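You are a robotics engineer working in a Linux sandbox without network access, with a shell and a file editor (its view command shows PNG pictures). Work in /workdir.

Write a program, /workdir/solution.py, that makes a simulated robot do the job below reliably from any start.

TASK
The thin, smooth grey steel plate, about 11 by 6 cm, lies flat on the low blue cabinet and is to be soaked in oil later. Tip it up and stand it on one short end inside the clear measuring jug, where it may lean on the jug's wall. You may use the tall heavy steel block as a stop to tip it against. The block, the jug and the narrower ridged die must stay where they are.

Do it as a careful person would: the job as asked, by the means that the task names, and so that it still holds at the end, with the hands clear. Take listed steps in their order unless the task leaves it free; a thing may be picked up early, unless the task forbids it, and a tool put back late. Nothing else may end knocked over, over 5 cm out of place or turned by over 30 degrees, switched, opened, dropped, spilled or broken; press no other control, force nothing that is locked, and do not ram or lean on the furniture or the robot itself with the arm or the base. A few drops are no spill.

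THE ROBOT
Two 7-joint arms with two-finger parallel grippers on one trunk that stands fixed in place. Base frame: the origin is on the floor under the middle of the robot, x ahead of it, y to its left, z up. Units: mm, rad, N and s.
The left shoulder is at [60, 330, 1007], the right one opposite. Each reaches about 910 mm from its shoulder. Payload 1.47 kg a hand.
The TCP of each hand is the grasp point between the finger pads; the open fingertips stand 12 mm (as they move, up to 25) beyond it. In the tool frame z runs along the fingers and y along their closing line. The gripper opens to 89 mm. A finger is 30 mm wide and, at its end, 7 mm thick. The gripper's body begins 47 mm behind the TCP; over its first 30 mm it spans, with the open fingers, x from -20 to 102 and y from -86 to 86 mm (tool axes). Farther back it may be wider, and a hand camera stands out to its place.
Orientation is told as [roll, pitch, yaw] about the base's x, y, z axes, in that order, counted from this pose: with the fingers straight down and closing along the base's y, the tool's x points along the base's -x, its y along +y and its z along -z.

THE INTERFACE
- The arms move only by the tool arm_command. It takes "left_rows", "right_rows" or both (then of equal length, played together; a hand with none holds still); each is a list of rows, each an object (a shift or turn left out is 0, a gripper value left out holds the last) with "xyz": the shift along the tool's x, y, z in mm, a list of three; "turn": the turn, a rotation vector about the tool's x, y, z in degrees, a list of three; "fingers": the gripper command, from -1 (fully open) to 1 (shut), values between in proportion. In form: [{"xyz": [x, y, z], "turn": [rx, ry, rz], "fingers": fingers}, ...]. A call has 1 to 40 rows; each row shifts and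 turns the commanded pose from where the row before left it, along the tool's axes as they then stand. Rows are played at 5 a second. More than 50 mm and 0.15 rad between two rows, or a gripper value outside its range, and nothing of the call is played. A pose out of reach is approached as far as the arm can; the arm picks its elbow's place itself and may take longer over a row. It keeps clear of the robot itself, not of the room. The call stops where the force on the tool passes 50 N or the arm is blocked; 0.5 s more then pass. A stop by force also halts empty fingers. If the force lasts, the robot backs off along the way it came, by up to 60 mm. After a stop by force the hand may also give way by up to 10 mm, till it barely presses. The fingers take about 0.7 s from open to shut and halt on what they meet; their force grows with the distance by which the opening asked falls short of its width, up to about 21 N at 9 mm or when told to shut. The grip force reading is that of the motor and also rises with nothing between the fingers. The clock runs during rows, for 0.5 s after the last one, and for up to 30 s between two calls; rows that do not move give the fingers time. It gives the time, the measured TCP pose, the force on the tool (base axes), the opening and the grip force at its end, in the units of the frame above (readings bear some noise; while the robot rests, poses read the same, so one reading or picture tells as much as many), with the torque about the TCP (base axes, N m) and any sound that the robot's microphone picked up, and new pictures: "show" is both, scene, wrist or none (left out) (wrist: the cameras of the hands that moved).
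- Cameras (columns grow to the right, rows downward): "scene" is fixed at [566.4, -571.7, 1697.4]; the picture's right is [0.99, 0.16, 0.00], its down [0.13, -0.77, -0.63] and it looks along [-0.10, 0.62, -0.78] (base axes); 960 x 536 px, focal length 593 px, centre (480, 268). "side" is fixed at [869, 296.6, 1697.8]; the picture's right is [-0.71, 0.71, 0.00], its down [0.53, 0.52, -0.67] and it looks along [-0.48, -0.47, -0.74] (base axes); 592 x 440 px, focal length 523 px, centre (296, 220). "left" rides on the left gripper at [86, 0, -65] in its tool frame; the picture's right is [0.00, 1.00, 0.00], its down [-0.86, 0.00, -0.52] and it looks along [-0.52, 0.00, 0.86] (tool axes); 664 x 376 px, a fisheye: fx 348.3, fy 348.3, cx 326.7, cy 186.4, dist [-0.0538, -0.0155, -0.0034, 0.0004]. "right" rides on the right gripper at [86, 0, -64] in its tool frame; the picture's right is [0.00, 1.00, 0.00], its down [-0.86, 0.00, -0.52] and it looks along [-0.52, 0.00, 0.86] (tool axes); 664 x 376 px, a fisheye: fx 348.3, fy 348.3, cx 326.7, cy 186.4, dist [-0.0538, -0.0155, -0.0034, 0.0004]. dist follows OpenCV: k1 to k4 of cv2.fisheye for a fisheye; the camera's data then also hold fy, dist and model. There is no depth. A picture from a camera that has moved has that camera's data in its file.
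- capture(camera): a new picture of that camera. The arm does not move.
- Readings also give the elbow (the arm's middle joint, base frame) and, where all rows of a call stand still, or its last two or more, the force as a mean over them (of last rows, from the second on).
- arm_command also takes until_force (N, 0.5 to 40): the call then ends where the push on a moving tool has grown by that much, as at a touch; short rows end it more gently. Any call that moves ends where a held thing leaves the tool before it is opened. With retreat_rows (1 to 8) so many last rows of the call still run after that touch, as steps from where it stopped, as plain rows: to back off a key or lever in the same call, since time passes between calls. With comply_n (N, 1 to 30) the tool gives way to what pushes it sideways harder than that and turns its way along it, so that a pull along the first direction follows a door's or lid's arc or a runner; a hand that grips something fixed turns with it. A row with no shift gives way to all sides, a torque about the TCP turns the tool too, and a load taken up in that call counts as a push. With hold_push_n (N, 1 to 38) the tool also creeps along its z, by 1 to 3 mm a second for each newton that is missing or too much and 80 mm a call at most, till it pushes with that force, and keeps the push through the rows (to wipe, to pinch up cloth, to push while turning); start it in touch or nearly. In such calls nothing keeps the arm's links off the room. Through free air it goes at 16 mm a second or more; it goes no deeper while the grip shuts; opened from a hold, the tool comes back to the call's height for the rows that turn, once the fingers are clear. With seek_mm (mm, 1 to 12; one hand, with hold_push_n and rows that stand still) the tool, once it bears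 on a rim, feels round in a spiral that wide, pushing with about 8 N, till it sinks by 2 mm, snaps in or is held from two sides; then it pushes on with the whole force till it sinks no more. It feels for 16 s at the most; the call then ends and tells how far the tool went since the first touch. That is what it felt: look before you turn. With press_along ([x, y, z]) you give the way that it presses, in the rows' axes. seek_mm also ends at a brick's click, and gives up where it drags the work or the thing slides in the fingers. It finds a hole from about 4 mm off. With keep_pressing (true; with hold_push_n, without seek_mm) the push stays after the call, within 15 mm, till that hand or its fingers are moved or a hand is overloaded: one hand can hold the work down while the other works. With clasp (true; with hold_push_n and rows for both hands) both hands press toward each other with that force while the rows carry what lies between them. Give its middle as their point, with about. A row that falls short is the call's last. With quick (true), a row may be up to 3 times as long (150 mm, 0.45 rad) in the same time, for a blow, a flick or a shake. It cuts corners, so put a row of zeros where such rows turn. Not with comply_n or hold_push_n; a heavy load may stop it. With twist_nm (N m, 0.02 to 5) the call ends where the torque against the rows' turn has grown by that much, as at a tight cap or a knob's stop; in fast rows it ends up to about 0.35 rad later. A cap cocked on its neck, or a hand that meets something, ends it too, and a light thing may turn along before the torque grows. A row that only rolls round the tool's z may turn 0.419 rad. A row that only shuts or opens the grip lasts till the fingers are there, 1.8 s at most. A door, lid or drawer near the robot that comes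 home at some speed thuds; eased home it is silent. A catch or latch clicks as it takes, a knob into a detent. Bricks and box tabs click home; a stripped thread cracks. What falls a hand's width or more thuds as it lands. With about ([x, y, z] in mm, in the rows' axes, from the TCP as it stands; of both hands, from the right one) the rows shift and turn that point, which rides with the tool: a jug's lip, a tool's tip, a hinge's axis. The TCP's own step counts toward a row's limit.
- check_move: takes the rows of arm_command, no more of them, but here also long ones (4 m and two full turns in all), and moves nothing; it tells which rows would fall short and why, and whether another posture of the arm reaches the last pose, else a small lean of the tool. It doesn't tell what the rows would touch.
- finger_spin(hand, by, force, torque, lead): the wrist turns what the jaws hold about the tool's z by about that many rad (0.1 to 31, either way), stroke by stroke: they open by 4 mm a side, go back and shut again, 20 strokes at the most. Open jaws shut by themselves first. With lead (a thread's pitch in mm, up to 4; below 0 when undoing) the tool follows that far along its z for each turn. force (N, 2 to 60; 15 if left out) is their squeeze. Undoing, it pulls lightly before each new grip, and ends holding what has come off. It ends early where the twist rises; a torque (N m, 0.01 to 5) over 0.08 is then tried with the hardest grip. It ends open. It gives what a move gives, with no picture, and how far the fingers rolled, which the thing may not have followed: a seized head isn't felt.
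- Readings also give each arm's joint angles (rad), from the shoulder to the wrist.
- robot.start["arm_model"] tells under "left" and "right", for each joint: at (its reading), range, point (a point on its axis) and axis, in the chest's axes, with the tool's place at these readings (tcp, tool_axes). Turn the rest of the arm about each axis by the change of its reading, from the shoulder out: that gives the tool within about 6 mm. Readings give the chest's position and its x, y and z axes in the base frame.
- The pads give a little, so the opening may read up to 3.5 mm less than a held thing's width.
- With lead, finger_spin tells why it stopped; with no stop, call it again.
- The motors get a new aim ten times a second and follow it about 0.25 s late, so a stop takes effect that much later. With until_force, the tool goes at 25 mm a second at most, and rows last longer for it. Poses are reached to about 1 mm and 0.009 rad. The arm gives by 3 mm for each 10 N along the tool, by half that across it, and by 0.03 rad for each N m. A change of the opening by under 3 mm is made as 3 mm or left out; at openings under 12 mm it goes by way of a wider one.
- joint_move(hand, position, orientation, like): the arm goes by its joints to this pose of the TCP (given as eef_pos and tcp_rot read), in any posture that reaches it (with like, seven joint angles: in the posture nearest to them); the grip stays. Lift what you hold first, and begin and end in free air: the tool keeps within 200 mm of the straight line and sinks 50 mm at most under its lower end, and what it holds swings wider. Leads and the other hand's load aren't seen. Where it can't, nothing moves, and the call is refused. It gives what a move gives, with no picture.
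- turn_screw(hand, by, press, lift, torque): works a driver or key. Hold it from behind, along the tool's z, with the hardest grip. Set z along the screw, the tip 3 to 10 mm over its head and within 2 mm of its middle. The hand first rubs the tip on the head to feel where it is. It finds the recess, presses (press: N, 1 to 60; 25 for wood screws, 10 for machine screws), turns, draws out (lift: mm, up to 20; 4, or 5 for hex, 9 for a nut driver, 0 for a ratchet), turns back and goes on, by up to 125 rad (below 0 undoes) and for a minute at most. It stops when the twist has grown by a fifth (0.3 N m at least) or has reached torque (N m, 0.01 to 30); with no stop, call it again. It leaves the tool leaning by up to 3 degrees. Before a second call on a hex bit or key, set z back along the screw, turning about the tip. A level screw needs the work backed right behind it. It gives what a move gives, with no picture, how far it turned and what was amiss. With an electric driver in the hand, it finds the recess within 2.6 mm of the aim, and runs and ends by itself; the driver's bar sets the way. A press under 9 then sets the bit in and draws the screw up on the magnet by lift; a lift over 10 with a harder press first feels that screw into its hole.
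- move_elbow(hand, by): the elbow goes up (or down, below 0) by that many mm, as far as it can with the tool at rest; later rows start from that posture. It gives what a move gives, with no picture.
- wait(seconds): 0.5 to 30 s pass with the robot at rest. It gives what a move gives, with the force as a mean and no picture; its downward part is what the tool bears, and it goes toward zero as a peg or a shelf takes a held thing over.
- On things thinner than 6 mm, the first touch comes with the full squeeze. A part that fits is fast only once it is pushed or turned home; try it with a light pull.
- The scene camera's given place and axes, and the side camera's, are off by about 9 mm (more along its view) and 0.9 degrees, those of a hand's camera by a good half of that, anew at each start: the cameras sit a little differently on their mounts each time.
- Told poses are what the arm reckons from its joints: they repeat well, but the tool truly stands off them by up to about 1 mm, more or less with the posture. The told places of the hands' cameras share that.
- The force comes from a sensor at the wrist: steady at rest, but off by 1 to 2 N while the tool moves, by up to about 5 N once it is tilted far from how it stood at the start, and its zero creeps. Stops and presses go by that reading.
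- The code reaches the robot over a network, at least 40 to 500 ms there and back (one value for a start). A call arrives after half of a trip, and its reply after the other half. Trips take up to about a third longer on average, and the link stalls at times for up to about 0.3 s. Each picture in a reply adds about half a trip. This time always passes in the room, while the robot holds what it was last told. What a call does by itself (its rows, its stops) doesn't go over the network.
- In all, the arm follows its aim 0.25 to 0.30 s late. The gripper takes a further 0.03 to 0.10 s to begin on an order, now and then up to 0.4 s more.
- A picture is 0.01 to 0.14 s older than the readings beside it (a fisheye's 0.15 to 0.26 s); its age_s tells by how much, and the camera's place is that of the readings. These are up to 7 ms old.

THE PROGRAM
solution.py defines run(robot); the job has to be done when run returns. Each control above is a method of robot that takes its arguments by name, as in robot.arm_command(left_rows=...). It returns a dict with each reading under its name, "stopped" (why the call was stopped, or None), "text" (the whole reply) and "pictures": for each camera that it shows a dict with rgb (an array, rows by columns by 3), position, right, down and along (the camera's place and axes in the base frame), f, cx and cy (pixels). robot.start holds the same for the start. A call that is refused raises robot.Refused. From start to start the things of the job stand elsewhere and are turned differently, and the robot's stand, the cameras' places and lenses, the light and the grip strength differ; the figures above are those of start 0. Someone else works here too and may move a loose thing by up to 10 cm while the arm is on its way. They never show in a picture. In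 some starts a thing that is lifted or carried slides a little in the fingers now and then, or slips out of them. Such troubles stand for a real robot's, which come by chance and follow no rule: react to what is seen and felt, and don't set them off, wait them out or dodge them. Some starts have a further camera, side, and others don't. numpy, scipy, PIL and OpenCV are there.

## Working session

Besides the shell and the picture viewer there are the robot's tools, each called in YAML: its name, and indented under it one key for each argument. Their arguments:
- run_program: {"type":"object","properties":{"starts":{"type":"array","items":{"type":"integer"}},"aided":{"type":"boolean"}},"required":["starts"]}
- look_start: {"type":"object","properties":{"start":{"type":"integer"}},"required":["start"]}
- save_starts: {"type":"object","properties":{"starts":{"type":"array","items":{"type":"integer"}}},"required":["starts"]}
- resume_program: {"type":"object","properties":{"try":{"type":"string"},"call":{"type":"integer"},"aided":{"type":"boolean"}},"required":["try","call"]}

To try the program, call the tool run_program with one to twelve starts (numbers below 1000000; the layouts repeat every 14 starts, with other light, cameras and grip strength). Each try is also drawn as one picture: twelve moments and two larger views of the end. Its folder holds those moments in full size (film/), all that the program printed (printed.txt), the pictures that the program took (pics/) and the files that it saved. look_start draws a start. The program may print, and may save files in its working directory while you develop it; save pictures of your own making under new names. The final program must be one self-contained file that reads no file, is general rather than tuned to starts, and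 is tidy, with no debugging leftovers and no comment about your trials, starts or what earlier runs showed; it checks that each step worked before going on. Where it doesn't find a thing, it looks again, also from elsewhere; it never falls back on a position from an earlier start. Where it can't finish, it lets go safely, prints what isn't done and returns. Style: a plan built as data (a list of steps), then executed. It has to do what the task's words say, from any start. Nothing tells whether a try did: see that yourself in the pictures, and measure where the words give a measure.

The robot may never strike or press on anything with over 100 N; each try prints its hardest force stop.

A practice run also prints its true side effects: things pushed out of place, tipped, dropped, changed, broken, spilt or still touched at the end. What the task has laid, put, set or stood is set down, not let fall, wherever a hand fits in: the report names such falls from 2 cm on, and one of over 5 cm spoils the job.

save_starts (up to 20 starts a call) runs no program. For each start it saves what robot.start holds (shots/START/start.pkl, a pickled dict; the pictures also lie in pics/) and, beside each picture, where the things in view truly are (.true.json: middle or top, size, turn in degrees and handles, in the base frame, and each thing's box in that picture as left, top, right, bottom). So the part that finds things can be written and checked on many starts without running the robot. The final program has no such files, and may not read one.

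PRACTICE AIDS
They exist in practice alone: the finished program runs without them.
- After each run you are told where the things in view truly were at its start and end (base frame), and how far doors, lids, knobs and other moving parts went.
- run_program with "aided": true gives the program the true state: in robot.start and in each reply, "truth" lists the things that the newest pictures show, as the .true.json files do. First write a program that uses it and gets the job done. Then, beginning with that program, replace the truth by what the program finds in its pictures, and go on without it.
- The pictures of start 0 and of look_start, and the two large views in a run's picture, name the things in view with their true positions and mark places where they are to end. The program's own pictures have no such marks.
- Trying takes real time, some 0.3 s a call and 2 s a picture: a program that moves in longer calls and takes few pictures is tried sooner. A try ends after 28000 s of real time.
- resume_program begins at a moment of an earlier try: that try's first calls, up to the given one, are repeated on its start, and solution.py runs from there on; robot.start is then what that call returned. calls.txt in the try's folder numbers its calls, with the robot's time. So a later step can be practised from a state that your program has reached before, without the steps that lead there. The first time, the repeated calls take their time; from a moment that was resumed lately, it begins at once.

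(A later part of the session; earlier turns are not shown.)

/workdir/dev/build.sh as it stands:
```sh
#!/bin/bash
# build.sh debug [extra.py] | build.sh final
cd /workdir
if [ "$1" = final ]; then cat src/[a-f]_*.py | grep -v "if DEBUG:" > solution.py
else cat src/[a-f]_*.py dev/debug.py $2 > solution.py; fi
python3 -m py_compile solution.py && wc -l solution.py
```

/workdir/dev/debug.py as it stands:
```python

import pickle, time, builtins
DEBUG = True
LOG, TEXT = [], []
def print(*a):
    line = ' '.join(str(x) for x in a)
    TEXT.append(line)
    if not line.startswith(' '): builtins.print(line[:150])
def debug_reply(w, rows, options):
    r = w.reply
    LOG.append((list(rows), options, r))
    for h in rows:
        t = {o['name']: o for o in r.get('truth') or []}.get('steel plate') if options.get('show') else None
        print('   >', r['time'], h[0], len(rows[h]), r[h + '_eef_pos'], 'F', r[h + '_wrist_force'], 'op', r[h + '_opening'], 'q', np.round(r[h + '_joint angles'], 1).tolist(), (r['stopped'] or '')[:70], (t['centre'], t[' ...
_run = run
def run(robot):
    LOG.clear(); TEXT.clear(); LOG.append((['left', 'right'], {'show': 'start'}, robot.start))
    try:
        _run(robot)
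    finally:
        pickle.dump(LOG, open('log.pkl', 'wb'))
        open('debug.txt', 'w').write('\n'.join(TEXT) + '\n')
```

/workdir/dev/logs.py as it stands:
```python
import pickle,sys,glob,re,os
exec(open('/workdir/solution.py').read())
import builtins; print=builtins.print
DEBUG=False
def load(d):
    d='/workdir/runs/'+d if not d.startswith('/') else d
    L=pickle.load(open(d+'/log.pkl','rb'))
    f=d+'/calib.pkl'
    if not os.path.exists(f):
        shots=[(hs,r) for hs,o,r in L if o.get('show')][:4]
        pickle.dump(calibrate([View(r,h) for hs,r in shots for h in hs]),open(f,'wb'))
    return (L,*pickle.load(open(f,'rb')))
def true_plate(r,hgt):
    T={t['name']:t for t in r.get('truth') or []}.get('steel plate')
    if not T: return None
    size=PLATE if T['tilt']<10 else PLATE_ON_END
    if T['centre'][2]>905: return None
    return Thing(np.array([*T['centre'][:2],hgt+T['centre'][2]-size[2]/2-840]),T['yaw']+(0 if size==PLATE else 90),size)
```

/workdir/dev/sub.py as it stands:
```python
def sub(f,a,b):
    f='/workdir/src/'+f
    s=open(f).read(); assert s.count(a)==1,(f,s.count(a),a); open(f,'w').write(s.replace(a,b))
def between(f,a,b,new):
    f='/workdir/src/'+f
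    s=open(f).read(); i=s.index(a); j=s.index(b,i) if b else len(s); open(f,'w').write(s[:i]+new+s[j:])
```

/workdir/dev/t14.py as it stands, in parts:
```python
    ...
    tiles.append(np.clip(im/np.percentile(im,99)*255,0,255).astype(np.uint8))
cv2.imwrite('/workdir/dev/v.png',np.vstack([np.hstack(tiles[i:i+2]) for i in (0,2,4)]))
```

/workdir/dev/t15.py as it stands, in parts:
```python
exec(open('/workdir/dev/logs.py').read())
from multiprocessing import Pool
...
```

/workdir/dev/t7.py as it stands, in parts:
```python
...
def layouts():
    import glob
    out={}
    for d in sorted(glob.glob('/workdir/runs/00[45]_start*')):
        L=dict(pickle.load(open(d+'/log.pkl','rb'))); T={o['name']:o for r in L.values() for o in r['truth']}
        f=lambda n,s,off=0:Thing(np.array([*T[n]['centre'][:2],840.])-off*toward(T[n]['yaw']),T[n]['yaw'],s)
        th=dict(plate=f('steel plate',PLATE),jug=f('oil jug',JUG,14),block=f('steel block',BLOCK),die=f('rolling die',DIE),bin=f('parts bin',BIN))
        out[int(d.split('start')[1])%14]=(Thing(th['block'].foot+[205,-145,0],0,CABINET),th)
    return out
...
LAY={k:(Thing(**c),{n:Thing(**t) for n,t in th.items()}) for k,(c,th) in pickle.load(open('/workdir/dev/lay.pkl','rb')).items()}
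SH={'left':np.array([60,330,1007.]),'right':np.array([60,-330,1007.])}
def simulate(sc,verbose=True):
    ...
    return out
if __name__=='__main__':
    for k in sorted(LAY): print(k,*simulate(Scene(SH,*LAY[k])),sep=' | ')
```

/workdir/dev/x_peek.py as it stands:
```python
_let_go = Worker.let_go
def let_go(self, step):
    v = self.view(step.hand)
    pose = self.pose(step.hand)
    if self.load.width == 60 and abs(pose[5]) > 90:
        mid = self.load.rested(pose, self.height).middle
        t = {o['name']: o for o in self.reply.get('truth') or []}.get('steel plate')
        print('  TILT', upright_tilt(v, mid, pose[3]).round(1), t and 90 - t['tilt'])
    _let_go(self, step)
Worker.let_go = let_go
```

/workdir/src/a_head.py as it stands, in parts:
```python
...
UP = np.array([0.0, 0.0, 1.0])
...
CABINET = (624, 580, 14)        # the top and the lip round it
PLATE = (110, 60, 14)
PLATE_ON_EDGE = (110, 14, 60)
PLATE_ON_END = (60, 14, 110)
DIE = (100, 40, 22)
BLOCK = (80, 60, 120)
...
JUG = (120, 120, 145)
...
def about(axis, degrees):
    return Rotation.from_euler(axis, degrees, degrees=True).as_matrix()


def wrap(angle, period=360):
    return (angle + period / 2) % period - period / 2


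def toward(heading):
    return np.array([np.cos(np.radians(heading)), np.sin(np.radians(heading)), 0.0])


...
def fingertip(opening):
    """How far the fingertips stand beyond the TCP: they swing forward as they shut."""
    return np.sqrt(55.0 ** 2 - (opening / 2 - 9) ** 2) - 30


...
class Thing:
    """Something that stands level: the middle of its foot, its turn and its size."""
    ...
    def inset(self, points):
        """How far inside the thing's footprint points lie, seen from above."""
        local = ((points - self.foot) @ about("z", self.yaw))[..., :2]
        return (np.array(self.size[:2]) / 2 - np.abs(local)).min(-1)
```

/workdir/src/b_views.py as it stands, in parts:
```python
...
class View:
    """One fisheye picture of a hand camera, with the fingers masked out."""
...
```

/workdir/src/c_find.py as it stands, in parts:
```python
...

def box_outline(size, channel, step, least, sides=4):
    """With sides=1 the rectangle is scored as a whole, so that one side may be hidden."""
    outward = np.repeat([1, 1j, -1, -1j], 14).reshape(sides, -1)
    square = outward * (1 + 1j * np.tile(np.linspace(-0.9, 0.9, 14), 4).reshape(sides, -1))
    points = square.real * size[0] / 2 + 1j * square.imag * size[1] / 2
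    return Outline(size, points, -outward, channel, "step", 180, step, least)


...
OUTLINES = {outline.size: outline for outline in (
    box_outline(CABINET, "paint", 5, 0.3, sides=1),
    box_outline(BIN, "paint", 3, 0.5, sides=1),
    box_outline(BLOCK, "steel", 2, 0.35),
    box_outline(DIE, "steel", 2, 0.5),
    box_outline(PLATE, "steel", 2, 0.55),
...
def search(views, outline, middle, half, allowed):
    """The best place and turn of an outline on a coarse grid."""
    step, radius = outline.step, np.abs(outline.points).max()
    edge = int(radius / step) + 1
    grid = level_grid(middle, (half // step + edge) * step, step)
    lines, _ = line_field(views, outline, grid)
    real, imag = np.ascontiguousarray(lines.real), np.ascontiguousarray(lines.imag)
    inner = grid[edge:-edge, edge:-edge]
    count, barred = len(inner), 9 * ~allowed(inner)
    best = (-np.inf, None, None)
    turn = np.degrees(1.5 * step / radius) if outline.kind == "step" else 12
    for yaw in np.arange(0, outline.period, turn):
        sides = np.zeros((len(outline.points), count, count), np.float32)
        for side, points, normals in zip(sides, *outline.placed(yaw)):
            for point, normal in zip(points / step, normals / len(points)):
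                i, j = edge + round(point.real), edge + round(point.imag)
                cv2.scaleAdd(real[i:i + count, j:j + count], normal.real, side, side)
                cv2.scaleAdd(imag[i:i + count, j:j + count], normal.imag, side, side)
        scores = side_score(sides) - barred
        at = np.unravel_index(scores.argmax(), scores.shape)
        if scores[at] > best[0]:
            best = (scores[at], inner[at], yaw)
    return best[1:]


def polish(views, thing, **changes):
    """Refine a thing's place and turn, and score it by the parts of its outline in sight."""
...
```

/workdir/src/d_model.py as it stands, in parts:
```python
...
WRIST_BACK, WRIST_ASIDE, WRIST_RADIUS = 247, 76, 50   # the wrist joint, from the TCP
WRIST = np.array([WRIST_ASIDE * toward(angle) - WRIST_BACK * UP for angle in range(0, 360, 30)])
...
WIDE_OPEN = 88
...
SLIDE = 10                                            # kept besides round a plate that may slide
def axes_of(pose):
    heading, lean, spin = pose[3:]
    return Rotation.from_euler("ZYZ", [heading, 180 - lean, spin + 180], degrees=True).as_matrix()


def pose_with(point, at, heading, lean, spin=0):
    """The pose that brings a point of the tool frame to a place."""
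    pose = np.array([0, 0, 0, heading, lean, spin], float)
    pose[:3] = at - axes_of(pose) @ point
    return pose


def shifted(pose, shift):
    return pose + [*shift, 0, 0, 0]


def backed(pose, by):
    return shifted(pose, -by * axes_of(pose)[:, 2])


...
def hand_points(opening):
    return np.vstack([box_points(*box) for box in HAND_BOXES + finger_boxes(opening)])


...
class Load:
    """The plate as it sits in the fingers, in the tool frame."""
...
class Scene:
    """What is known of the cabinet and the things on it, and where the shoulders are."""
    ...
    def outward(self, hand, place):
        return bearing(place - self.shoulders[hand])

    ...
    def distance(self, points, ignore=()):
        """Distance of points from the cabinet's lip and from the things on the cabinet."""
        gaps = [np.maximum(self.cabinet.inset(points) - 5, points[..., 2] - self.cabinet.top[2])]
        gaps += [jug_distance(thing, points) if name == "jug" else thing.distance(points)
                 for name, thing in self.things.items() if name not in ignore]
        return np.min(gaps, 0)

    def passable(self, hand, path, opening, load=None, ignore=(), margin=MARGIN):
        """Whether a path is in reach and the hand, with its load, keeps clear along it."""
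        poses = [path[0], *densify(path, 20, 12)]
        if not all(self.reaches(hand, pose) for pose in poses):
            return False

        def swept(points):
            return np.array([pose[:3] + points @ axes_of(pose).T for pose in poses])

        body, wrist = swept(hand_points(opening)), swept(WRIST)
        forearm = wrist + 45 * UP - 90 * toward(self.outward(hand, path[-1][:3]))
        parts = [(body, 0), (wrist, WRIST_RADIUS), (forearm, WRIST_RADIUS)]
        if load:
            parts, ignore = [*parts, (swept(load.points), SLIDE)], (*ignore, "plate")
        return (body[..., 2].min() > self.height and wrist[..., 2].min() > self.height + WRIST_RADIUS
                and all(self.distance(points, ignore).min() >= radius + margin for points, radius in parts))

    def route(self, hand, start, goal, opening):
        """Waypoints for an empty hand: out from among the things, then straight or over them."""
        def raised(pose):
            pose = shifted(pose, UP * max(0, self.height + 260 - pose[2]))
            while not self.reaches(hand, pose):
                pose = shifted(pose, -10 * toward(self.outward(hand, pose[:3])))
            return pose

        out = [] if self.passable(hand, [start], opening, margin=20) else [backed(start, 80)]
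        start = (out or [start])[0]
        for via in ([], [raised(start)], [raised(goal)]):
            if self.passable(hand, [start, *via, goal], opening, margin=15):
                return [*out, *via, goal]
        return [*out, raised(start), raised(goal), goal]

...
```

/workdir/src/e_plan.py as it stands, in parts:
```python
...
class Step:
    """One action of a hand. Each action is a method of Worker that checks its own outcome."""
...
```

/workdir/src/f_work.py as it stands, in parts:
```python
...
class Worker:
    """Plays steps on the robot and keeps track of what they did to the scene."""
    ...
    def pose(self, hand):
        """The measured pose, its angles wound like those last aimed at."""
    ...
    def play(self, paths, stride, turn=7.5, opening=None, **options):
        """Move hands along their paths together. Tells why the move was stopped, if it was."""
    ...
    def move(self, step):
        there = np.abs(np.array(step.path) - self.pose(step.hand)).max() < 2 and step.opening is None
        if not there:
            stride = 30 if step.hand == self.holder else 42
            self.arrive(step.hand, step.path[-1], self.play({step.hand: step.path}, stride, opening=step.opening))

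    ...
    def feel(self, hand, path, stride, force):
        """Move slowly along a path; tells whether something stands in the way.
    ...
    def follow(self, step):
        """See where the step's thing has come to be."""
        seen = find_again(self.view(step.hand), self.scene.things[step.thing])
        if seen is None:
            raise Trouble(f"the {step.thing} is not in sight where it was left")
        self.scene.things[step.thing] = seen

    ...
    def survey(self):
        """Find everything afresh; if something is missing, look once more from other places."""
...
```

```bash
cd /workdir && cat > dev/t16.py <<'E'
exec(open('/workdir/dev/logs.py').read())
from multiprocessing import Pool
def job(d):
    if len(pickle.load(open(d+'/log.pkl','rb')))<20: return None
    L,M,hgt=load(d)
    shots=[(hs,r) for hs,o,r in L if o.get('show')]
    T={t['name']:t for hs,r in shots[:4] for t in r['truth']}
    views=[View(r,h,M[h]) for hs,r in shots[1:4] for h in hs]
    b=Thing(np.array([*T['steel block']['centre'][:2],hgt])-[1.5,0,0],0,BLOCK)
    out=d[14:]
    cab=Thing(b.foot+[205,-145,0],0,CABINET)
    for ch in ({},dict(channel='paint'),dict(kind='edge'),dict(channel='blue',kind='edge')):
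        o=replace(OUTLINES[BLOCK],**ch)
        if ch.get('channel')=='paint': o=replace(o,normals=-o.normals); ch=dict(ch,normals=o.normals)
        top,yaw=search(views,o,cab.foot+UP*120,330,lambda p:(b.inset(p)<-10)&(cab.inset(p)>0))
        out+=' | %.2f n%.2f'%(polish(views,b,**ch).score,polish(views,Thing(top-UP*120,yaw,BLOCK),**ch).score)
    return out
for o in Pool(2).map(job,sorted(sum([glob.glob('/workdir/runs/'+p+'*') for p in sys.argv[1:]],[]))):
    if o: print(o)
E
OMP_NUM_THREADS=1 python3 dev/t16.py 011 012
```

```text
011_start24 | 0.62 n0.26 | 0.57 n0.26 | 0.85 n0.12 | 0.52 n0.26
011_start25 | 0.60 n0.26 | 0.59 n0.21 | 0.94 n0.19 | 0.66 n0.15
011_start31 | 0.48 n0.21 | 0.45 n0.27 | 0.91 n0.22 | 0.70 n0.22
011_start33 | 0.57 n0.26 | 0.51 n0.22 | 0.93 n0.14 | 0.70 n0.14
011_start34 | 0.42 n0.18 | 0.42 n0.23 | 0.92 n0.11 | 0.71 n0.16
011_start5 | 0.72 n0.26 | 0.71 n0.24 | 0.90 n0.09 | 0.71 n0.20
011_start7 | 0.45 n0.20 | 0.62 n0.32 | 0.93 n0.18 | 0.64 n0.23
012_start32 | 0.62 n0.31 | 0.69 n0.25 | 0.86 n0.19 | 0.61 n0.15
012_start35 | 0.46 n0.23 | 0.35 n0.28 | 0.90 n0.21 | 0.62 n0.19
012_start36 | 0.41 n0.25 | 0.56 n0.26 | 0.89 n0.21 | 0.60 n0.14
012_start37 | 0.49 n0.20 | 0.56 n0.25 | 0.83 n0.13 | 0.59 n0.20
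012_start38 | 0.65 n0.23 | 0.69 n0.22 | 0.88 n0.28 | 0.67 n0.21
012_start39 | 0.58 n0.23 | 0.45 n0.23 | 0.88 n0.14 | 0.62 n0.13
012_start40 | 0.39 n0.21 | 0.55 n0.23 | 0.92 n0.16 | 0.53 n0.17
012_start41 | 0.43 n0.21 | 0.55 n0.25 | 0.91 n0.19 | 0.66 n0.15
012_start42 | 0.70 n0.25 | 0.56 n0.26 | 0.94 n0.08 | 0.74 n0.21
012_start43 | 0.59 n0.24 | 0.49 n0.22 | 0.92 n0.08 | 0.67 n0.19
012_start44 | 0.36 n0.18 | 0.55 n0.21 | 0.87 n0.17 | 0.53 n0.10
012_start45 | 0.48 n0.22 | 0.64 n0.30 | 0.88 n0.14 | 0.62 n0.17
```

```bash
cd /workdir && cat > /tmp/e.py <<'E'
exec(open('/workdir/dev/sub.py').read())
sub('c_find.py','if outline.kind == "step" else 12','if outline.size != JUG else 12')
E
python3 /tmp/e.py; dev/build.sh debug dev/x_peek.py; cat > dev/t17.py <<'E'
exec(open('/workdir/dev/logs.py').read())
for d in ['010_start7','010_start25','012_start40','012_start41','012_start44']:
    L,M,hgt=load(d)
    shots=[(hs,r) for hs,o,r in L if o.get('show') and len(hs)==2][1:]
    for k in range(0,min(len(shots),9),3):
        if k==0 and d!='012_start44': continue
        views=[View(r,h,M[h]) for hs,r in shots[k:k+3] for h in hs]
        T={t['name']:t for hs,r in shots[k:k+3] for t in r['truth']}
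        print(d,k,T['steel plate']['centre'],T['steel plate']['tilt'])
        cab=Thing(np.array([*T['steel block']['centre'][:2],hgt])+[205,-145,0],0,CABINET)
        for size in (DIE,PLATE,PLATE_ON_EDGE,PLATE_ON_END):
            out='    %-14s'%str(size)
            for ch in ({},dict(kind='edge')):
                o=replace(OUTLINES[size],**ch)
                top,yaw=search(views,o,cab.foot+UP*size[2],330,lambda p:(cab.inset(p)>0))
                t=polish(views,Thing(top-UP*size[2],yaw,size),**ch)
                out+=' | %.2f %s'%(t.score,t.foot[:2].round())
            print(out)
E
python3 dev/t17.py
```

```text
1198 solution.py
010_start7 3 [584.0, 19.0, 847.0] 0
    (100, 40, 22)  | 0.90 [ 549. -162.] | 0.94 [ 549. -162.]
    (110, 60, 14)  | 0.93 [584.  18.] | 0.97 [583.  18.]
    (110, 14, 60)  | 0.21 [899.  35.] | 0.31 [ 942. -183.]
    (60, 14, 110)  | 0.53 [1019. -210.] | 0.48 [1020. -210.]
010_start25 3 [667.0, -16.0, 895.0] 90
    (100, 40, 22)  | 0.88 [ 552. -173.] | 0.92 [ 552. -173.]
    (110, 60, 14)  | 0.24 [478. -47.] | 0.21 [ 549. -165.]
    (110, 14, 60)  | 0.34 [978.  83.] | 0.31 [ 947. -228.]
    (60, 14, 110)  | 0.87 [667. -16.] | 0.77 [667. -16.]
010_start25 6 [665.0, -11.0, 895.0] 90
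    (100, 40, 22)  | 0.88 [ 551. -173.] | 0.91 [ 551. -173.]
    (110, 60, 14)  | 0.19 [ 545. -185.] | 0.23 [ 549. -165.]
    (110, 14, 60)  | 0.30 [974.  83.] | 0.28 [ 947. -222.]
    (60, 14, 110)  | 0.87 [665. -11.] | 0.78 [666. -11.]
012_start40 3 [654.0, 229.0, 899.0] 90
    (100, 40, 22)  | 0.91 [488. -85.] | 0.94 [488. -85.]
    (110, 60, 14)  | 0.27 [490. 326.] | 0.22 [488. -77.]
    (110, 14, 60)  | 0.22 [898.  34.] | 0.16 [985.  26.]
    (60, 14, 110)  | 0.49 [1020. -205.] | 0.45 [1020. -206.]
012_start40 6 [654.0, 229.0, 899.0] 90
    (100, 40, 22)  | 0.91 [489. -85.] | 0.94 [489. -85.]
    (110, 60, 14)  | 0.28 [972.   9.] | 0.24 [485. -78.]
    (110, 14, 60)  | 0.39 [960. 183.] | 0.44 [968. 302.]
    (60, 14, 110)  | 0.52 [653. 229.] | 0.20 [503. 347.]
012_start41 3 [677.0, 49.0, 870.0] 90
    (100, 40, 22)  | 0.89 [ 548. -172.] | 0.92 [ 548. -172.]
    (110, 60, 14)  | 0.29 [492. 328.] | 0.33 [ 542. -184.]
    (110, 14, 60)  | 0.85 [676.  47.] | 0.72 [676.  47.]
    (60, 14, 110)  | 0.48 [1026. -215.] | 0.41 [1026. -215.]
012_start41 6 [677.0, 49.0, 870.0] 90
    (100, 40, 22)  | 0.89 [ 548. -172.] | 0.92 [ 548. -172.]
    (110, 60, 14)  | 0.27 [492. 328.] | 0.27 [ 546. -172.]
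    (110, 14, 60)  | 0.85 [676.  47.] | 0.74 [676.  46.]
    (60, 14, 110)  | 0.49 [1026. -214.] | 0.39 [1027. -215.]
012_start44 0 [751.0, -94.0, 847.0] 0
    (100, 40, 22)  | 0.93 [609. -85.] | 0.96 [609. -84.]
    (110, 60, 14)  | 0.94 [751. -94.] | 0.96 [751. -94.]
    (110, 14, 60)  | 0.26 [899.  35.] | 0.13 [ 990. -102.]
    (60, 14, 110)  | 0.49 [1016. -204.] | 0.44 [1016. -205.]
```

```bash
cd /workdir && cat > /tmp/e.py <<'E'
exec(open('/workdir/dev/sub.py').read())
sub('c_find.py','def box_outline(size, channel, step, least, sides=4):','def box_outline(size, channel, step, least, kind="step", sides=4):')
sub('c_find.py','channel, "step", 180, step, least)','channel, kind, 180, step, least)')
sub('c_find.py','box_outline(BLOCK, "steel", 2, 0.35)','box_outline(BLOCK, "steel", 2, 0.55, kind="edge")')
between('d_model.py','        body, wrist = swept(','    def route(','''        def gaps(points, ignore):
            return self.distance(points, ignore).min(1) - margin

        if load:
            ignore = (*ignore, "plate")
            round_load = gaps(swept(load.points), ignore)
            leaving = round_load[0] - 2 + 2 * np.arange(len(poses))     # it may start close to a thing
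            if (round_load < np.minimum(SLIDE, leaving)).any():
                return False
        body, wrist = swept(hand_points(opening)), swept(WRIST)
        forearm = wrist + 45 * UP - 90 * toward(self.outward(hand, path[-1][:3]))
        return (body[..., 2].min() > self.height and wrist[..., 2].min() > self.height + WRIST_RADIUS
                and gaps(np.hstack([wrist, forearm]), ignore).min() >= WRIST_RADIUS
                and gaps(body, ignore).min() >= 0)

''')
E
python3 /tmp/e.py; dev/build.sh debug dev/x_peek.py; cat > dev/fuzz.py <<'E'
exec(open('/workdir/dev/t7.py').read().split("if __name__")[0])
from multiprocessing import Pool
def real_gap(things,name,pts):
    g=[]
    for n,t in things.items():
        if n==name: continue
        if n=='jug':
            l=pts-t.foot; g.append(np.hypot(l[:,0],l[:,1])-(49+9.5*l[:,2]/145)); g.append(Thing(t.foot+toward(t.yaw)*75+UP*30,t.yaw,(50,16,110)).distance(pts))
        else: g.append(t.distance(pts))
    return np.min(g)
def make(seed,mode):
    rng=np.random.default_rng(seed); cab,th=LAY[seed%14]; th=dict(th)
    while True:
        d=toward(rng.uniform(0,360))*rng.uniform(30,100)
        if mode=='jug':
            j=replace(th['jug'],foot=th['jug'].foot+d,yaw=th['jug'].yaw+rng.uniform(-30,30))
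            pts=np.array([j.foot+toward(a)*62+UP*z for a in range(0,360,20) for z in (5,60)]+[j.foot+toward(j.yaw)*100+UP*60])
            if real_gap(th,'jug',pts)>5 and cab.inset(j.foot)>70: th['jug']=j; break
            continue
        p=th['plate']
        if mode=='moved': p=replace(p,foot=p.foot+d,yaw=p.yaw+rng.uniform(-30,30))
        else:
            a=rng.uniform(0,1); p=Thing(p.foot*(1-a)+a*(th['jug'].foot-[60,60,0])+d*1.2,rng.uniform(0,180),dict(flat=PLATE,edge=PLATE_ON_EDGE,end=PLATE_ON_END)[mode])
        pts=p.middle+Load(0,about('z',p.yaw),p.size).points
        if real_gap(th,'plate',pts)>(5 if mode=='moved' else 0) and cab.inset(pts).min()>4: th['plate']=p; break
    return Scene(SH,cab,th)
def job(a):
    sc=make(*a); out=simulate(sc,False); p=sc.things['plate']
    return a,out,p.foot[:2].round().tolist(),round(p.yaw)
if __name__=='__main__':
    modes=sys.argv[2:]; n=int(sys.argv[1])
    for mode in modes:
        R=Pool(2).map(job,[(s,mode) for s in range(n)],1)
        from collections import Counter
        print(mode,Counter(' '.join(o.split('(')[0].split('-')[0] for o in r[1]) for r in R).most_common())
        for r in R:
            if not r[1][-1].startswith('insert'): print('   ',*r)
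E
time OMP_NUM_THREADS=1 timeout 570 python3 dev/fuzz.py 42 moved jug flat
```

```text
1205 solution.py
moved [('tip insert', 20), ('fetch tip insert', 14), ('rake tip insert', 5), ('FAIL', 2), ('rake fetch tip insert', 1)]
    (16, 'moved') ['FAIL(0.2s)'] [696.0, -119.0] -136
    (19, 'moved') ['FAIL(0.2s)'] [626.0, -85.0] 156
jug [('tip insert', 23), ('fetch tip insert', 14), ('FAIL', 3), ('rake fetch tip insert', 2)]
    (21, 'jug') ['FAIL(10.5s)'] [786.0, -143.0] 46
    (26, 'jug') ['FAIL(0.1s)'] [740.0, -140.0] -64
    (40, 'jug') ['FAIL(0.1s)'] [740.0, -140.0] -64
flat [('tip insert', 24), ('FAIL', 11), ('fetch tip insert', 4), ('rake fetch tip insert', 2), ('rake FAIL', 1)]
    (0, 'flat') ['FAIL(0.2s)'] [665.0, -41.0] 56
    (3, 'flat') ['rake-r(0.2s) 25', 'FAIL(0.2s)'] [717.0, -50.0] 29
    (4, 'flat') ['FAIL(0.2s)'] [792.0, 85.0] 15
    (7, 'flat') ['FAIL(0.2s)'] [752.0, -38.0] 148
    (10, 'flat') ['FAIL(0.2s)'] [675.0, 46.0] 27
    (11, 'flat') ['FAIL(0.2s)'] [777.0, 104.0] 5
    (14, 'flat') ['FAIL(0.2s)'] [487.0, -83.0] 76
    (19, 'flat') ['FAIL(0.2s)'] [621.0, -3.0] 122
    (22, 'flat') ['FAIL(0.2s)'] [716.0, -97.0] 118
    (28, 'flat') ['FAIL(0.2s)'] [505.0, -76.0] 62
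    (35, 'flat') ['FAIL(0.2s)'] [776.0, -58.0] 163
    (37, 'flat') ['FAIL(0.2s)'] [796.0, 164.0] 126
real	0m26.066s
user	0m44.656s
sys	0m0.162s
```

```bash
cd /workdir && cat > dev/draw.py <<'E'
exec(open('/workdir/dev/fuzz.py').read().replace("if __name__=='__main__'","if 0"))
tiles=[]
for a in sys.argv[1:]:
    s,m=a.split(':'); sc=make(int(s),m); im=np.full((330,350,3),255,np.uint8)
    px=lambda p:(int(175-(p[1]-sc.cabinet.foot[1])/2),int(165-(p[0]-sc.cabinet.foot[0])/2))
    for n,t in [('cab',sc.cabinet),*sc.things.items()]:
        c=(0,0,255) if n=='plate' else (0,0,0)
        if n=='jug':
            cv2.circle(im,px(t.foot),29,c,1); cv2.line(im,px(t.foot+toward(t.yaw)*58),px(t.foot+toward(t.yaw)*101),c,6)
        else:
            cv2.polylines(im,[np.array([px(t.foot+about('z',t.yaw)@[i*t.size[0]/2,j*t.size[1]/2,0]) for i,j in((1,1),(1,-1),(-1,-1),(-1,1))])],True,c,1)
    cv2.putText(im,a,(35,30),0,0.5,(200,0,0),1); tiles.append(im)
while len(tiles)%4: tiles.append(tiles[0]*0+255)
cv2.imwrite('/workdir/dev/v.png',np.vstack([np.hstack(tiles[i:i+4]) for i in range(0,len(tiles),4)]))
E
python3 dev/draw.py 16:moved 19:moved 21:jug 26:jug 40:jug 0:flat 3:flat 4:flat 7:flat 10:flat 11:flat 14:flat 19:flat 22:flat 35:flat 37:flat
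```

```text
(no output)
```

View /workdir/dev/v.png

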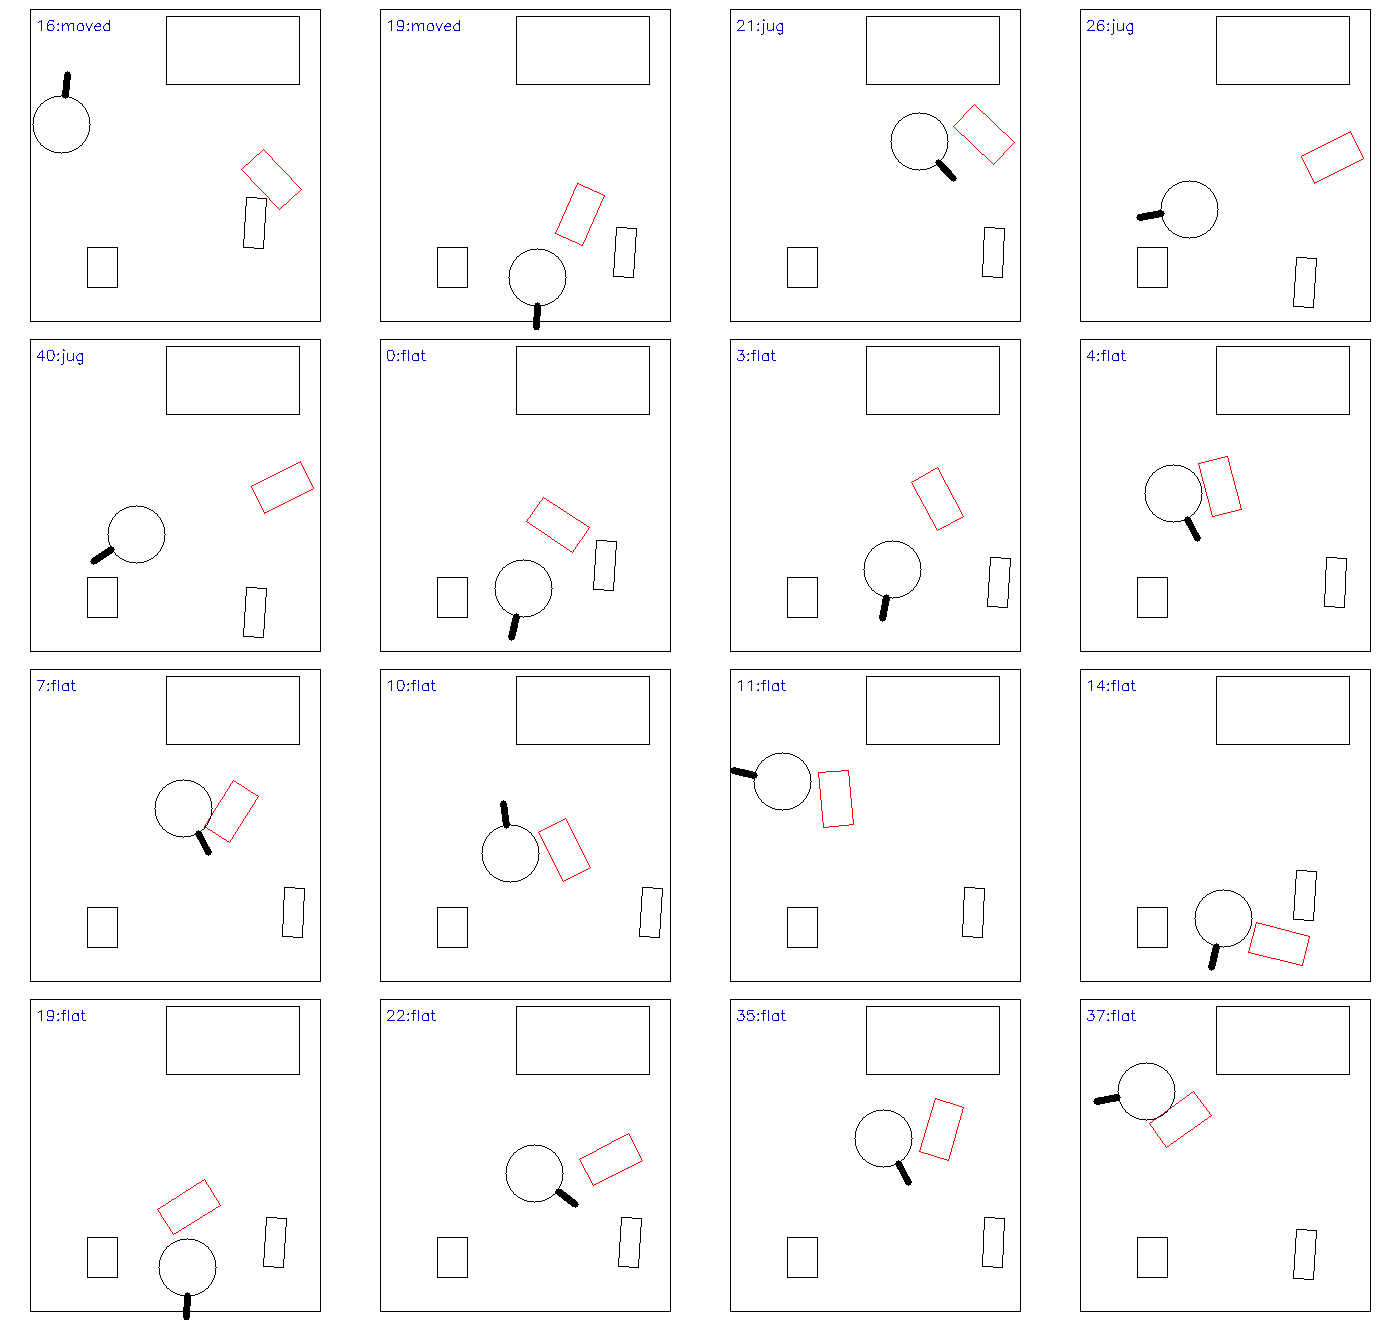

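```bash
cd /workdir && cat > dev/x_drag.py <<'E'
def _run(robot):
    w = Worker(robot); w.survey()
    hand = 'right'
    for k, (force, lean, opening, turn) in enumerate([(8, 20, 20, 90), (14, 20, 20, -90), (14, 40, 20, 180), (14, 5, 20, 0), (20, 20, 0, 90), (14, 40, 20, -90)]):
        plate = w.scene.things['plate']
        heading = w.scene.outward(hand, plate.foot)
        on = pose_with([-15, 0, fingertip(opening)], plate.top, heading, lean)
        w.move(Step('move', hand, [shifted(on, UP * 60), shifted(on, UP * 12)], opening))
        w.feel(hand, [shifted(on, -UP * 6)], 4, 4)
        p = w.pose(hand)
        way = toward(heading + turn) * 40
        w.play({hand: [p, p, p, p, shifted(p, way)]}, 6, hold_push_n=force, press_along=(-UP @ axes_of(p)).tolist())
        F = w.reply[hand + '_wrist_force']; q = w.pose(hand)
        w.move(Step('move', hand, [shifted(q, UP * 30), backed(shifted(q, UP * 40), 50)], WIDE_OPEN))
        w.follow(Step('follow', hand, thing='plate'))
        now = w.scene.things['plate']
        print('T', force, lean, opening, turn, 'dz', (p - on)[2].round(1), 'hand', (q - p)[:3].round(), 'plate', (now.foot - plate.foot)[:2].round(), round(wrap(now.yaw - plate.yaw, 180)), 'F', F)
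E
dev/build.sh debug dev/x_drag.py
```

```text
1212 solution.py
```

run_program:
  starts: [2,4]
  aided: true

```text
start 2: the program crashed; ended at 44 s after 15 calls; force stops 0; side effects: none; picture: runs/013_start2/film.png
truly, at the start (base frame, mm): steel plate middle [751.0, -94.0, 847.0], turned -112.0 degrees; oil jug middle [820.0, 300.0, 912.0], turned -7.0 degrees; steel block middle [520.0, 220.0, 900.0], turned 0.0 degrees
truly, at the end (base frame, mm): steel plate middle [746.0, -76.0, 847.0], turned -111.0 degrees; oil jug middle [820.0, 300.0, 912.0], turned -7.0 degrees; rolling die middle [609.0, -85.0, 851.0], turned -3.0 degrees; M10 screw blank middle [927.0, -40.0, 868.0], turned 0.0 degrees; M10 screw blank middle [927.0, -115.0, 868.0], turned 0.0 degrees; M10 screw blank middle [927.0, 35.0, 868.0], turned 0.0 degrees; parts bin middle [955.0, -40.0, 877.0], turned 0.0 degrees; M10 screw blank middle [983.0, -40.0, 868.0], turned 0.0 degrees; M10 screw blank middle [983.0, -115.0, 868.0], turned 0.0 degrees; roller cabinet dies drawer middle [802.0, -32.0, 690.0], slid to 0.0 (shut 0.0, open 360.0); M10 screw blank middle [983.0, 35.0, 868.0], turned 0.0 degrees; steel block middle [520.0, 220.0, 900.0], turned 0.0 degrees; roller cabinet keys drawer middle [802.0, -32.0, 531.0], slid to 0.0 (shut 0.0, open 360.0)
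truly, parts that move: roller cabinet dies drawer slides from 0 (shut) to 360 (open) mm: 0 at the start, 0 to 0 on the way, 0 at the end; roller cabinet keys drawer slides from 0 (shut) to 360 (open) mm: 0 at the start, 0 to 0 on the way, 0 at the end
Traceback (most recent call last):
  File "solution.py", line 1192, in run
    _run(robot)
    ~~~~^^^^^^^
  File "solution.py", line 1209, in _run
    w.move(Step('move', hand, [shifted(q, UP * 30), backed(shifted(q, UP * 40), 50)], WIDE_OPEN))
    ~~~~~~^^^^^^^^^^^^^^^^^^^^^^^^^^^^^^^^^^^^^^^^^^^^^^^^^^^^^^^^^^^^^^^^^^^^^^^^^^^^^^^^^^^^^^^
  File "solution.py", line 994, in move
    self.arrive(step.hand, step.path[-1], self.play({step.hand: step.path}, stride, opening=step.opening))
    ~~~~~~~~~~~^^^^^^^^^^^^^^^^^^^^^^^^^^^^^^^^^^^^^^^^^^^^^^^^^^^^^^^^^^^^^^^^^^^^^^^^^^^^^^^^^^^^^^^^^^^
  File "solution.py", line 970, in arrive
    raise Trouble(f"the {hand} hand did not arrive: {stopped or 'it fell short'}")
<run_path>.Trouble: the right hand did not arrive: it fell short

start 4: the program crashed; ended at 37 s after 15 calls; force stops 0; side effects: none; picture: runs/013_start4/film.png
truly, at the start (base frame, mm): steel plate middle [739.0, -94.0, 847.0], turned 176.0 degrees; oil jug middle [765.0, 171.0, 912.0], turned -152.0 degrees; rolling die middle [600.0, -146.0, 851.0], turned -3.0 degrees
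truly, at the end (base frame, mm): steel plate middle [734.0, -74.0, 847.0], turned 177.0 degrees; oil jug middle [765.0, 171.0, 912.0], turned -152.0 degrees; rolling die middle [600.0, -146.0, 851.0], turned -3.0 degrees; M10 screw blank middle [977.0, -40.0, 868.0], turned 0.0 degrees; M10 screw blank middle [977.0, -115.0, 868.0], turned 0.0 degrees; M10 screw blank middle [977.0, 35.0, 868.0], turned 0.0 degrees; parts bin middle [1005.0, -40.0, 877.0], turned 0.0 degrees; steel block middle [570.0, 220.0, 900.0], turned 0.0 degrees; M10 screw blank middle [1033.0, -40.0, 868.0], turned 0.0 degrees; M10 screw blank middle [1033.0, -115.0, 868.0], turned 0.0 degrees; M10 screw blank middle [1033.0, 35.0, 868.0], turned 0.0 degrees
Traceback (most recent call last):
  File "solution.py", line 1192, in run
    _run(robot)
    ~~~~^^^^^^^
  File "solution.py", line 1209, in _run
    w.move(Step('move', hand, [shifted(q, UP * 30), backed(shifted(q, UP * 40), 50)], WIDE_OPEN))
    ~~~~~~^^^^^^^^^^^^^^^^^^^^^^^^^^^^^^^^^^^^^^^^^^^^^^^^^^^^^^^^^^^^^^^^^^^^^^^^^^^^^^^^^^^^^^^
  File "solution.py", line 994, in move
    self.arrive(step.hand, step.path[-1], self.play({step.hand: step.path}, stride, opening=step.opening))
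    ~~~~~~~~~~~^^^^^^^^^^^^^^^^^^^^^^^^^^^^^^^^^^^^^^^^^^^^^^^^^^^^^^^^^^^^^^^^^^^^^^^^^^^^^^^^^^^^^^^^^^^
  File "solution.py", line 970, in arrive
    raise Trouble(f"the {hand} hand did not arrive: {stopped or 'it fell short'}")
<run_path>.Trouble: the right hand did not arrive: it fell short
```

```bash
cd /workdir && tail -n 5 runs/013_start2/debug.txt runs/013_start4/debug.txt | cut -c1-200; python3 - <<'E'
import pickle
L=pickle.load(open('/workdir/runs/013_start2/log.pkl','rb'))
print(L[-2][2]['text'][:900]); print(L[-1][2]['text'][:600])
E
```

```text
==> runs/013_start2/debug.txt <==
   > 34.2 r 14 [756.1, -90.2, 896.7] F [1.0, -0.7, 0.1] op 20.3 q [0.3, 0.7, -0.0, 1.3, 0.0, 0.8, -0.0]   
   > 36.5 r 5 [756.2, -91.2, 882.0] F [0.8, -0.9, 0.8] op 20.3 q [0.3, 0.8, -0.0, 1.3, 0.0, 0.7, -0.0] stopped in row 5 (right hand): the force on the tool changed by as muc  
   > 38.2 r 2 [755.7, -91.5, 882.0] F [0.6, -0.5, 0.8] op 20.3 q [0.3, 0.8, -0.0, 1.3, 0.0, 0.7, -0.0] stopped in row 2 (right hand): the force on the tool changed by as muc  
   > 41.5 r 11 [746.6, -58.9, 881.9] F [2.1, -5.7, 8.8] op 21.3 q [0.4, 0.8, -0.0, 1.3, -0.0, 0.7, 0.1]   
   > 43.5 r 5 [727.3, -59.6, 960.3] F [1.0, -0.7, 0.0] op 88.7 q [0.4, 0.6, -0.0, 1.3, -0.0, 0.9, 0.1]   

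==> runs/013_start4/debug.txt <==
   > 29.4 r 14 [745.0, -91.8, 894.5] F [0.5, 0.3, 0.1] op 20.5 q [0.4, 0.7, -0.0, 1.4, 0.0, 0.7, -0.0]   
   > 31.2 r 5 [745.7, -93.2, 882.9] F [-0.1, 0.4, 0.9] op 20.5 q [0.3, 0.7, -0.0, 1.4, 0.0, 0.7, -0.0] stopped in row 5 (right hand): the force on the tool changed by as muc  
   > 32.3 r 2 [745.8, -93.1, 882.9] F [0.5, 0.2, 0.7] op 20.5 q [0.4, 0.7, -0.0, 1.4, 0.0, 0.7, -0.0] stopped in row 2 (right hand): the force on the tool changed by as muc  
   > 35.1 r 11 [736.0, -59.0, 882.8] F [1.0, -4.2, 8.1] op 20.8 q [0.4, 0.7, -0.0, 1.4, 0.0, 0.7, 0.1]   
   > 36.8 r 5 [716.2, -60.8, 962.1] F [0.4, 0.4, 0.2] op 88.3 q [0.4, 0.6, -0.0, 1.4, -0.0, 0.8, 0.1]   
time: 41.5
left_eef_pos: [659.8, 399.9, 1170.2]
left_tcp_rot: [0.0, 0.344, 2.965]
left_wrist_force: [0.0, 0.1, -0.1]
left_moment: [0.01, 0.0, -0.01]
left_opening: 88.7
left_grip_force: 0.1
left_joint angles: [-0.044, 0.222, -0.138, 1.293, 0.152, 1.306, -0.365]
left_elbow: [175.1, 341.8, 1281.3]
right_eef_pos: [746.6, -58.9, 881.9]
right_tcp_rot: [0.016, 0.36, -2.812]
right_wrist_force: [2.1, -5.7, 8.8]
right_moment: [-0.17, 0.12, 0.05]
right_opening: 21.3
right_grip_force: 1.7
right_joint angles: [0.401, 0.775, -0.028, 1.29, -0.023, 0.721, 0.073]
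right_elbow: [284.0, -236.1, 1180.0]
right joints allow a turn about the tool's z of: [3.316, -3.491]
chest position: [-0.1, -0.2, 1007.1]
chest axes: [[1.0, 0.0, 0.0002], [0.0, 1.0, 0.0001], [-0.0002, -0.0001, 1.0]]
time: 43.5
left_eef_pos: [660.0, 400.0, 1169.9]
left_tcp_rot: [0.0, 0.344, 2.965]
left_wrist_force: [0.0, -0.3, -0.3]
left_mean force: [0.01, -0.16, -0.3]
left_moment: [0.07, -0.02, 0.0]
left_opening: 88.7
left_grip_force: 0.0
left_joint angles: [-0.044, 0.222, -0.138, 1.293, 0.152, 1.306, -0.365]
left_elbow: [175.1, 341.8, 1281.3]
right_eef_pos: [727.3, -59.6, 960.3]
right_tcp_rot: [0.005, 0.349, -2.808]
right_wrist_force: [1.0, -0.7, 0.0]
right_mean force: [0.67, -0.72, 0.14]
right_moment: [0.1, 0.14, 0.04]
right_opening: 88.7
right_grip_force: 0.1
right_joint angles: [0.403, 0.637, -0.016, 
```

```bash
cd /workdir && python3 - <<'E'
s=open('/workdir/dev/x_drag.py').read()
s=s.replace("        w.move(Step('move', hand, [shifted(q, UP * 30)","        w.play({hand: [shifted(q, UP * 20)]}, 10)\n        w.move(Step('move', hand, [shifted(q, UP * 30)")
s=s.replace("[(8, 20, 20, 90), (14, 20, 20, -90), (14, 40, 20, 180), (14, 5, 20, 0), (20, 20, 0, 90), (14, 40, 20, -90)]","[(14, 20, 20, 90), (14, 40, 20, 180), (14, 10, 20, -90), (14, 10, 30, 0), (20, 20, 8, 90), (14, 50, 20, -90)]")
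s=s.replace("[p, p, p, p, shifted(p, way)]","[p, p, p, p, p, p, shifted(p, way)]")
open('/workdir/dev/x_drag.py','w').write(s)
E
dev/build.sh debug dev/x_drag.py
```

```text
1213 solution.py
```

run_program:
  starts: [4,10]

```text
start 4: the program ran to its end; ended at 101 s after 52 calls; force stops 0; side effects: none; picture: runs/014_start4/film.png
truly, at the start (base frame, mm): steel plate middle [739.0, -94.0, 847.0], turned 176.0 degrees; oil jug middle [765.0, 171.0, 912.0], turned -152.0 degrees; rolling die middle [600.0, -146.0, 851.0], turned -3.0 degrees
truly, at the end (base frame, mm): steel plate middle [760.0, -93.0, 847.0], turned 176.0 degrees; oil jug middle [765.0, 171.0, 912.0], turned -152.0 degrees; rolling die middle [600.0, -146.0, 851.0], turned -3.0 degrees; M10 screw blank middle [977.0, -115.0, 868.0], turned 0.0 degrees; M10 screw blank middle [977.0, -40.0, 868.0], turned 0.0 degrees; parts bin middle [1005.0, -40.0, 877.0], turned 0.0 degrees; M10 screw blank middle [977.0, 35.0, 868.0], turned 0.0 degrees; M10 screw blank middle [1033.0, -115.0, 868.0], turned 0.0 degrees; M10 screw blank middle [1033.0, -40.0, 868.0], turned 0.0 degrees; steel block middle [570.0, 220.0, 900.0], turned 0.0 degrees; M10 screw blank middle [1033.0, 35.0, 868.0], turned 0.0 degrees
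T 14 20 20 90 dz 0.6 hand [-7. 32. -0.] plate [-4. 20.] 0 F [2.6, -6.2, 14.1]
T 14 40 20 180 dz 0.5 hand [-34. -12.  -0.] plate [-33. -13.] 1 F [3.5, 1.5, 13.3]
T 14 10 20 -90 dz 0.7 hand [ 17. -35.  -0.] plate [ 12. -25.] -1 F [-0.4, 0.9, 13.6]
T 14 10 30 0 dz 0.3 hand [38. 12. -0.] plate [38. 13.] 0 F [-4.5, -1.5, 13.6]
T 20 20 8 90 dz 0.6 hand [-8. 38. -0.] plate [-8. 37.] 1 F [-0.4, -0.7, 20.4]
T 14 50 20 -90 dz 0.4 hand [ 17. -34.  -0.] plate [ 16. -32.] 0 F [0.6, 1.8, 13.5]

start 10: the program ran to its end; ended at 112 s after 52 calls; force stops 0; side effects: none; picture: runs/014_start10/film.png
truly, at the start (base frame, mm): steel plate middle [704.0, -100.0, 847.0], turned 81.0 degrees; oil jug middle [681.0, 156.0, 912.0], turned 8.0 degrees; rolling die middle [550.0, -127.0, 851.0], turned -3.0 degrees
truly, at the end (base frame, mm): steel plate middle [720.0, -89.0, 847.0], turned 76.0 degrees; oil jug middle [681.0, 156.0, 912.0], turned 8.0 degrees; rolling die middle [550.0, -127.0, 851.0], turned -3.0 degrees; M10 screw blank middle [927.0, -65.0, 868.0], turned 0.0 degrees; M10 screw blank middle [927.0, 10.0, 868.0], turned 0.0 degrees; parts bin middle [955.0, 10.0, 877.0], turned 0.0 degrees; roller cabinet dies drawer middle [802.0, 18.0, 690.0], slid to 0.0 (shut 0.0, open 360.0); M10 screw blank middle [983.0, -65.0, 868.0], turned 0.0 degrees; M10 screw blank middle [927.0, 85.0, 868.0], turned 0.0 degrees; steel block middle [520.0, 270.0, 900.0], turned 0.0 degrees; M10 screw blank middle [983.0, 10.0, 868.0], turned 0.0 degrees; M10 screw blank middle [983.0, 85.0, 868.0], turned 0.0 degrees
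truly, parts that move: roller cabinet dies drawer slides from 0 (shut) to 360 (open) mm: 0 at the start, 0 to 0 on the way, 0 at the end
T 14 20 20 90 dz 0.2 hand [-9. 36. -0.] plate [-8. 34.] 1 F [1.0, -2.6, 14.2]
T 14 40 20 180 dz 0.0 hand [-33. -13.  -0.] plate [-36. -14.] -2 F [6.7, 2.1, 13.1]
T 14 10 20 -90 dz 0.1 hand [ 17. -32.  -0.] plate [ 10. -17.] 0 F [-0.5, 2.9, 13.2]
T 14 10 30 0 dz -0.1 hand [39. 14. -1.] plate [38. 14.] -2 F [-0.5, -0.8, 12.6]
T 20 20 8 90 dz 0.3 hand [-8. 35. -0.] plate [-4. 27.] 0 F [2.4, -4.1, 18.7]
T 14 50 20 -90 dz 0.1 hand [ 18. -34.  -0.] plate [ 17. -34.] -2 F [3.4, 1.0, 13.7]
```

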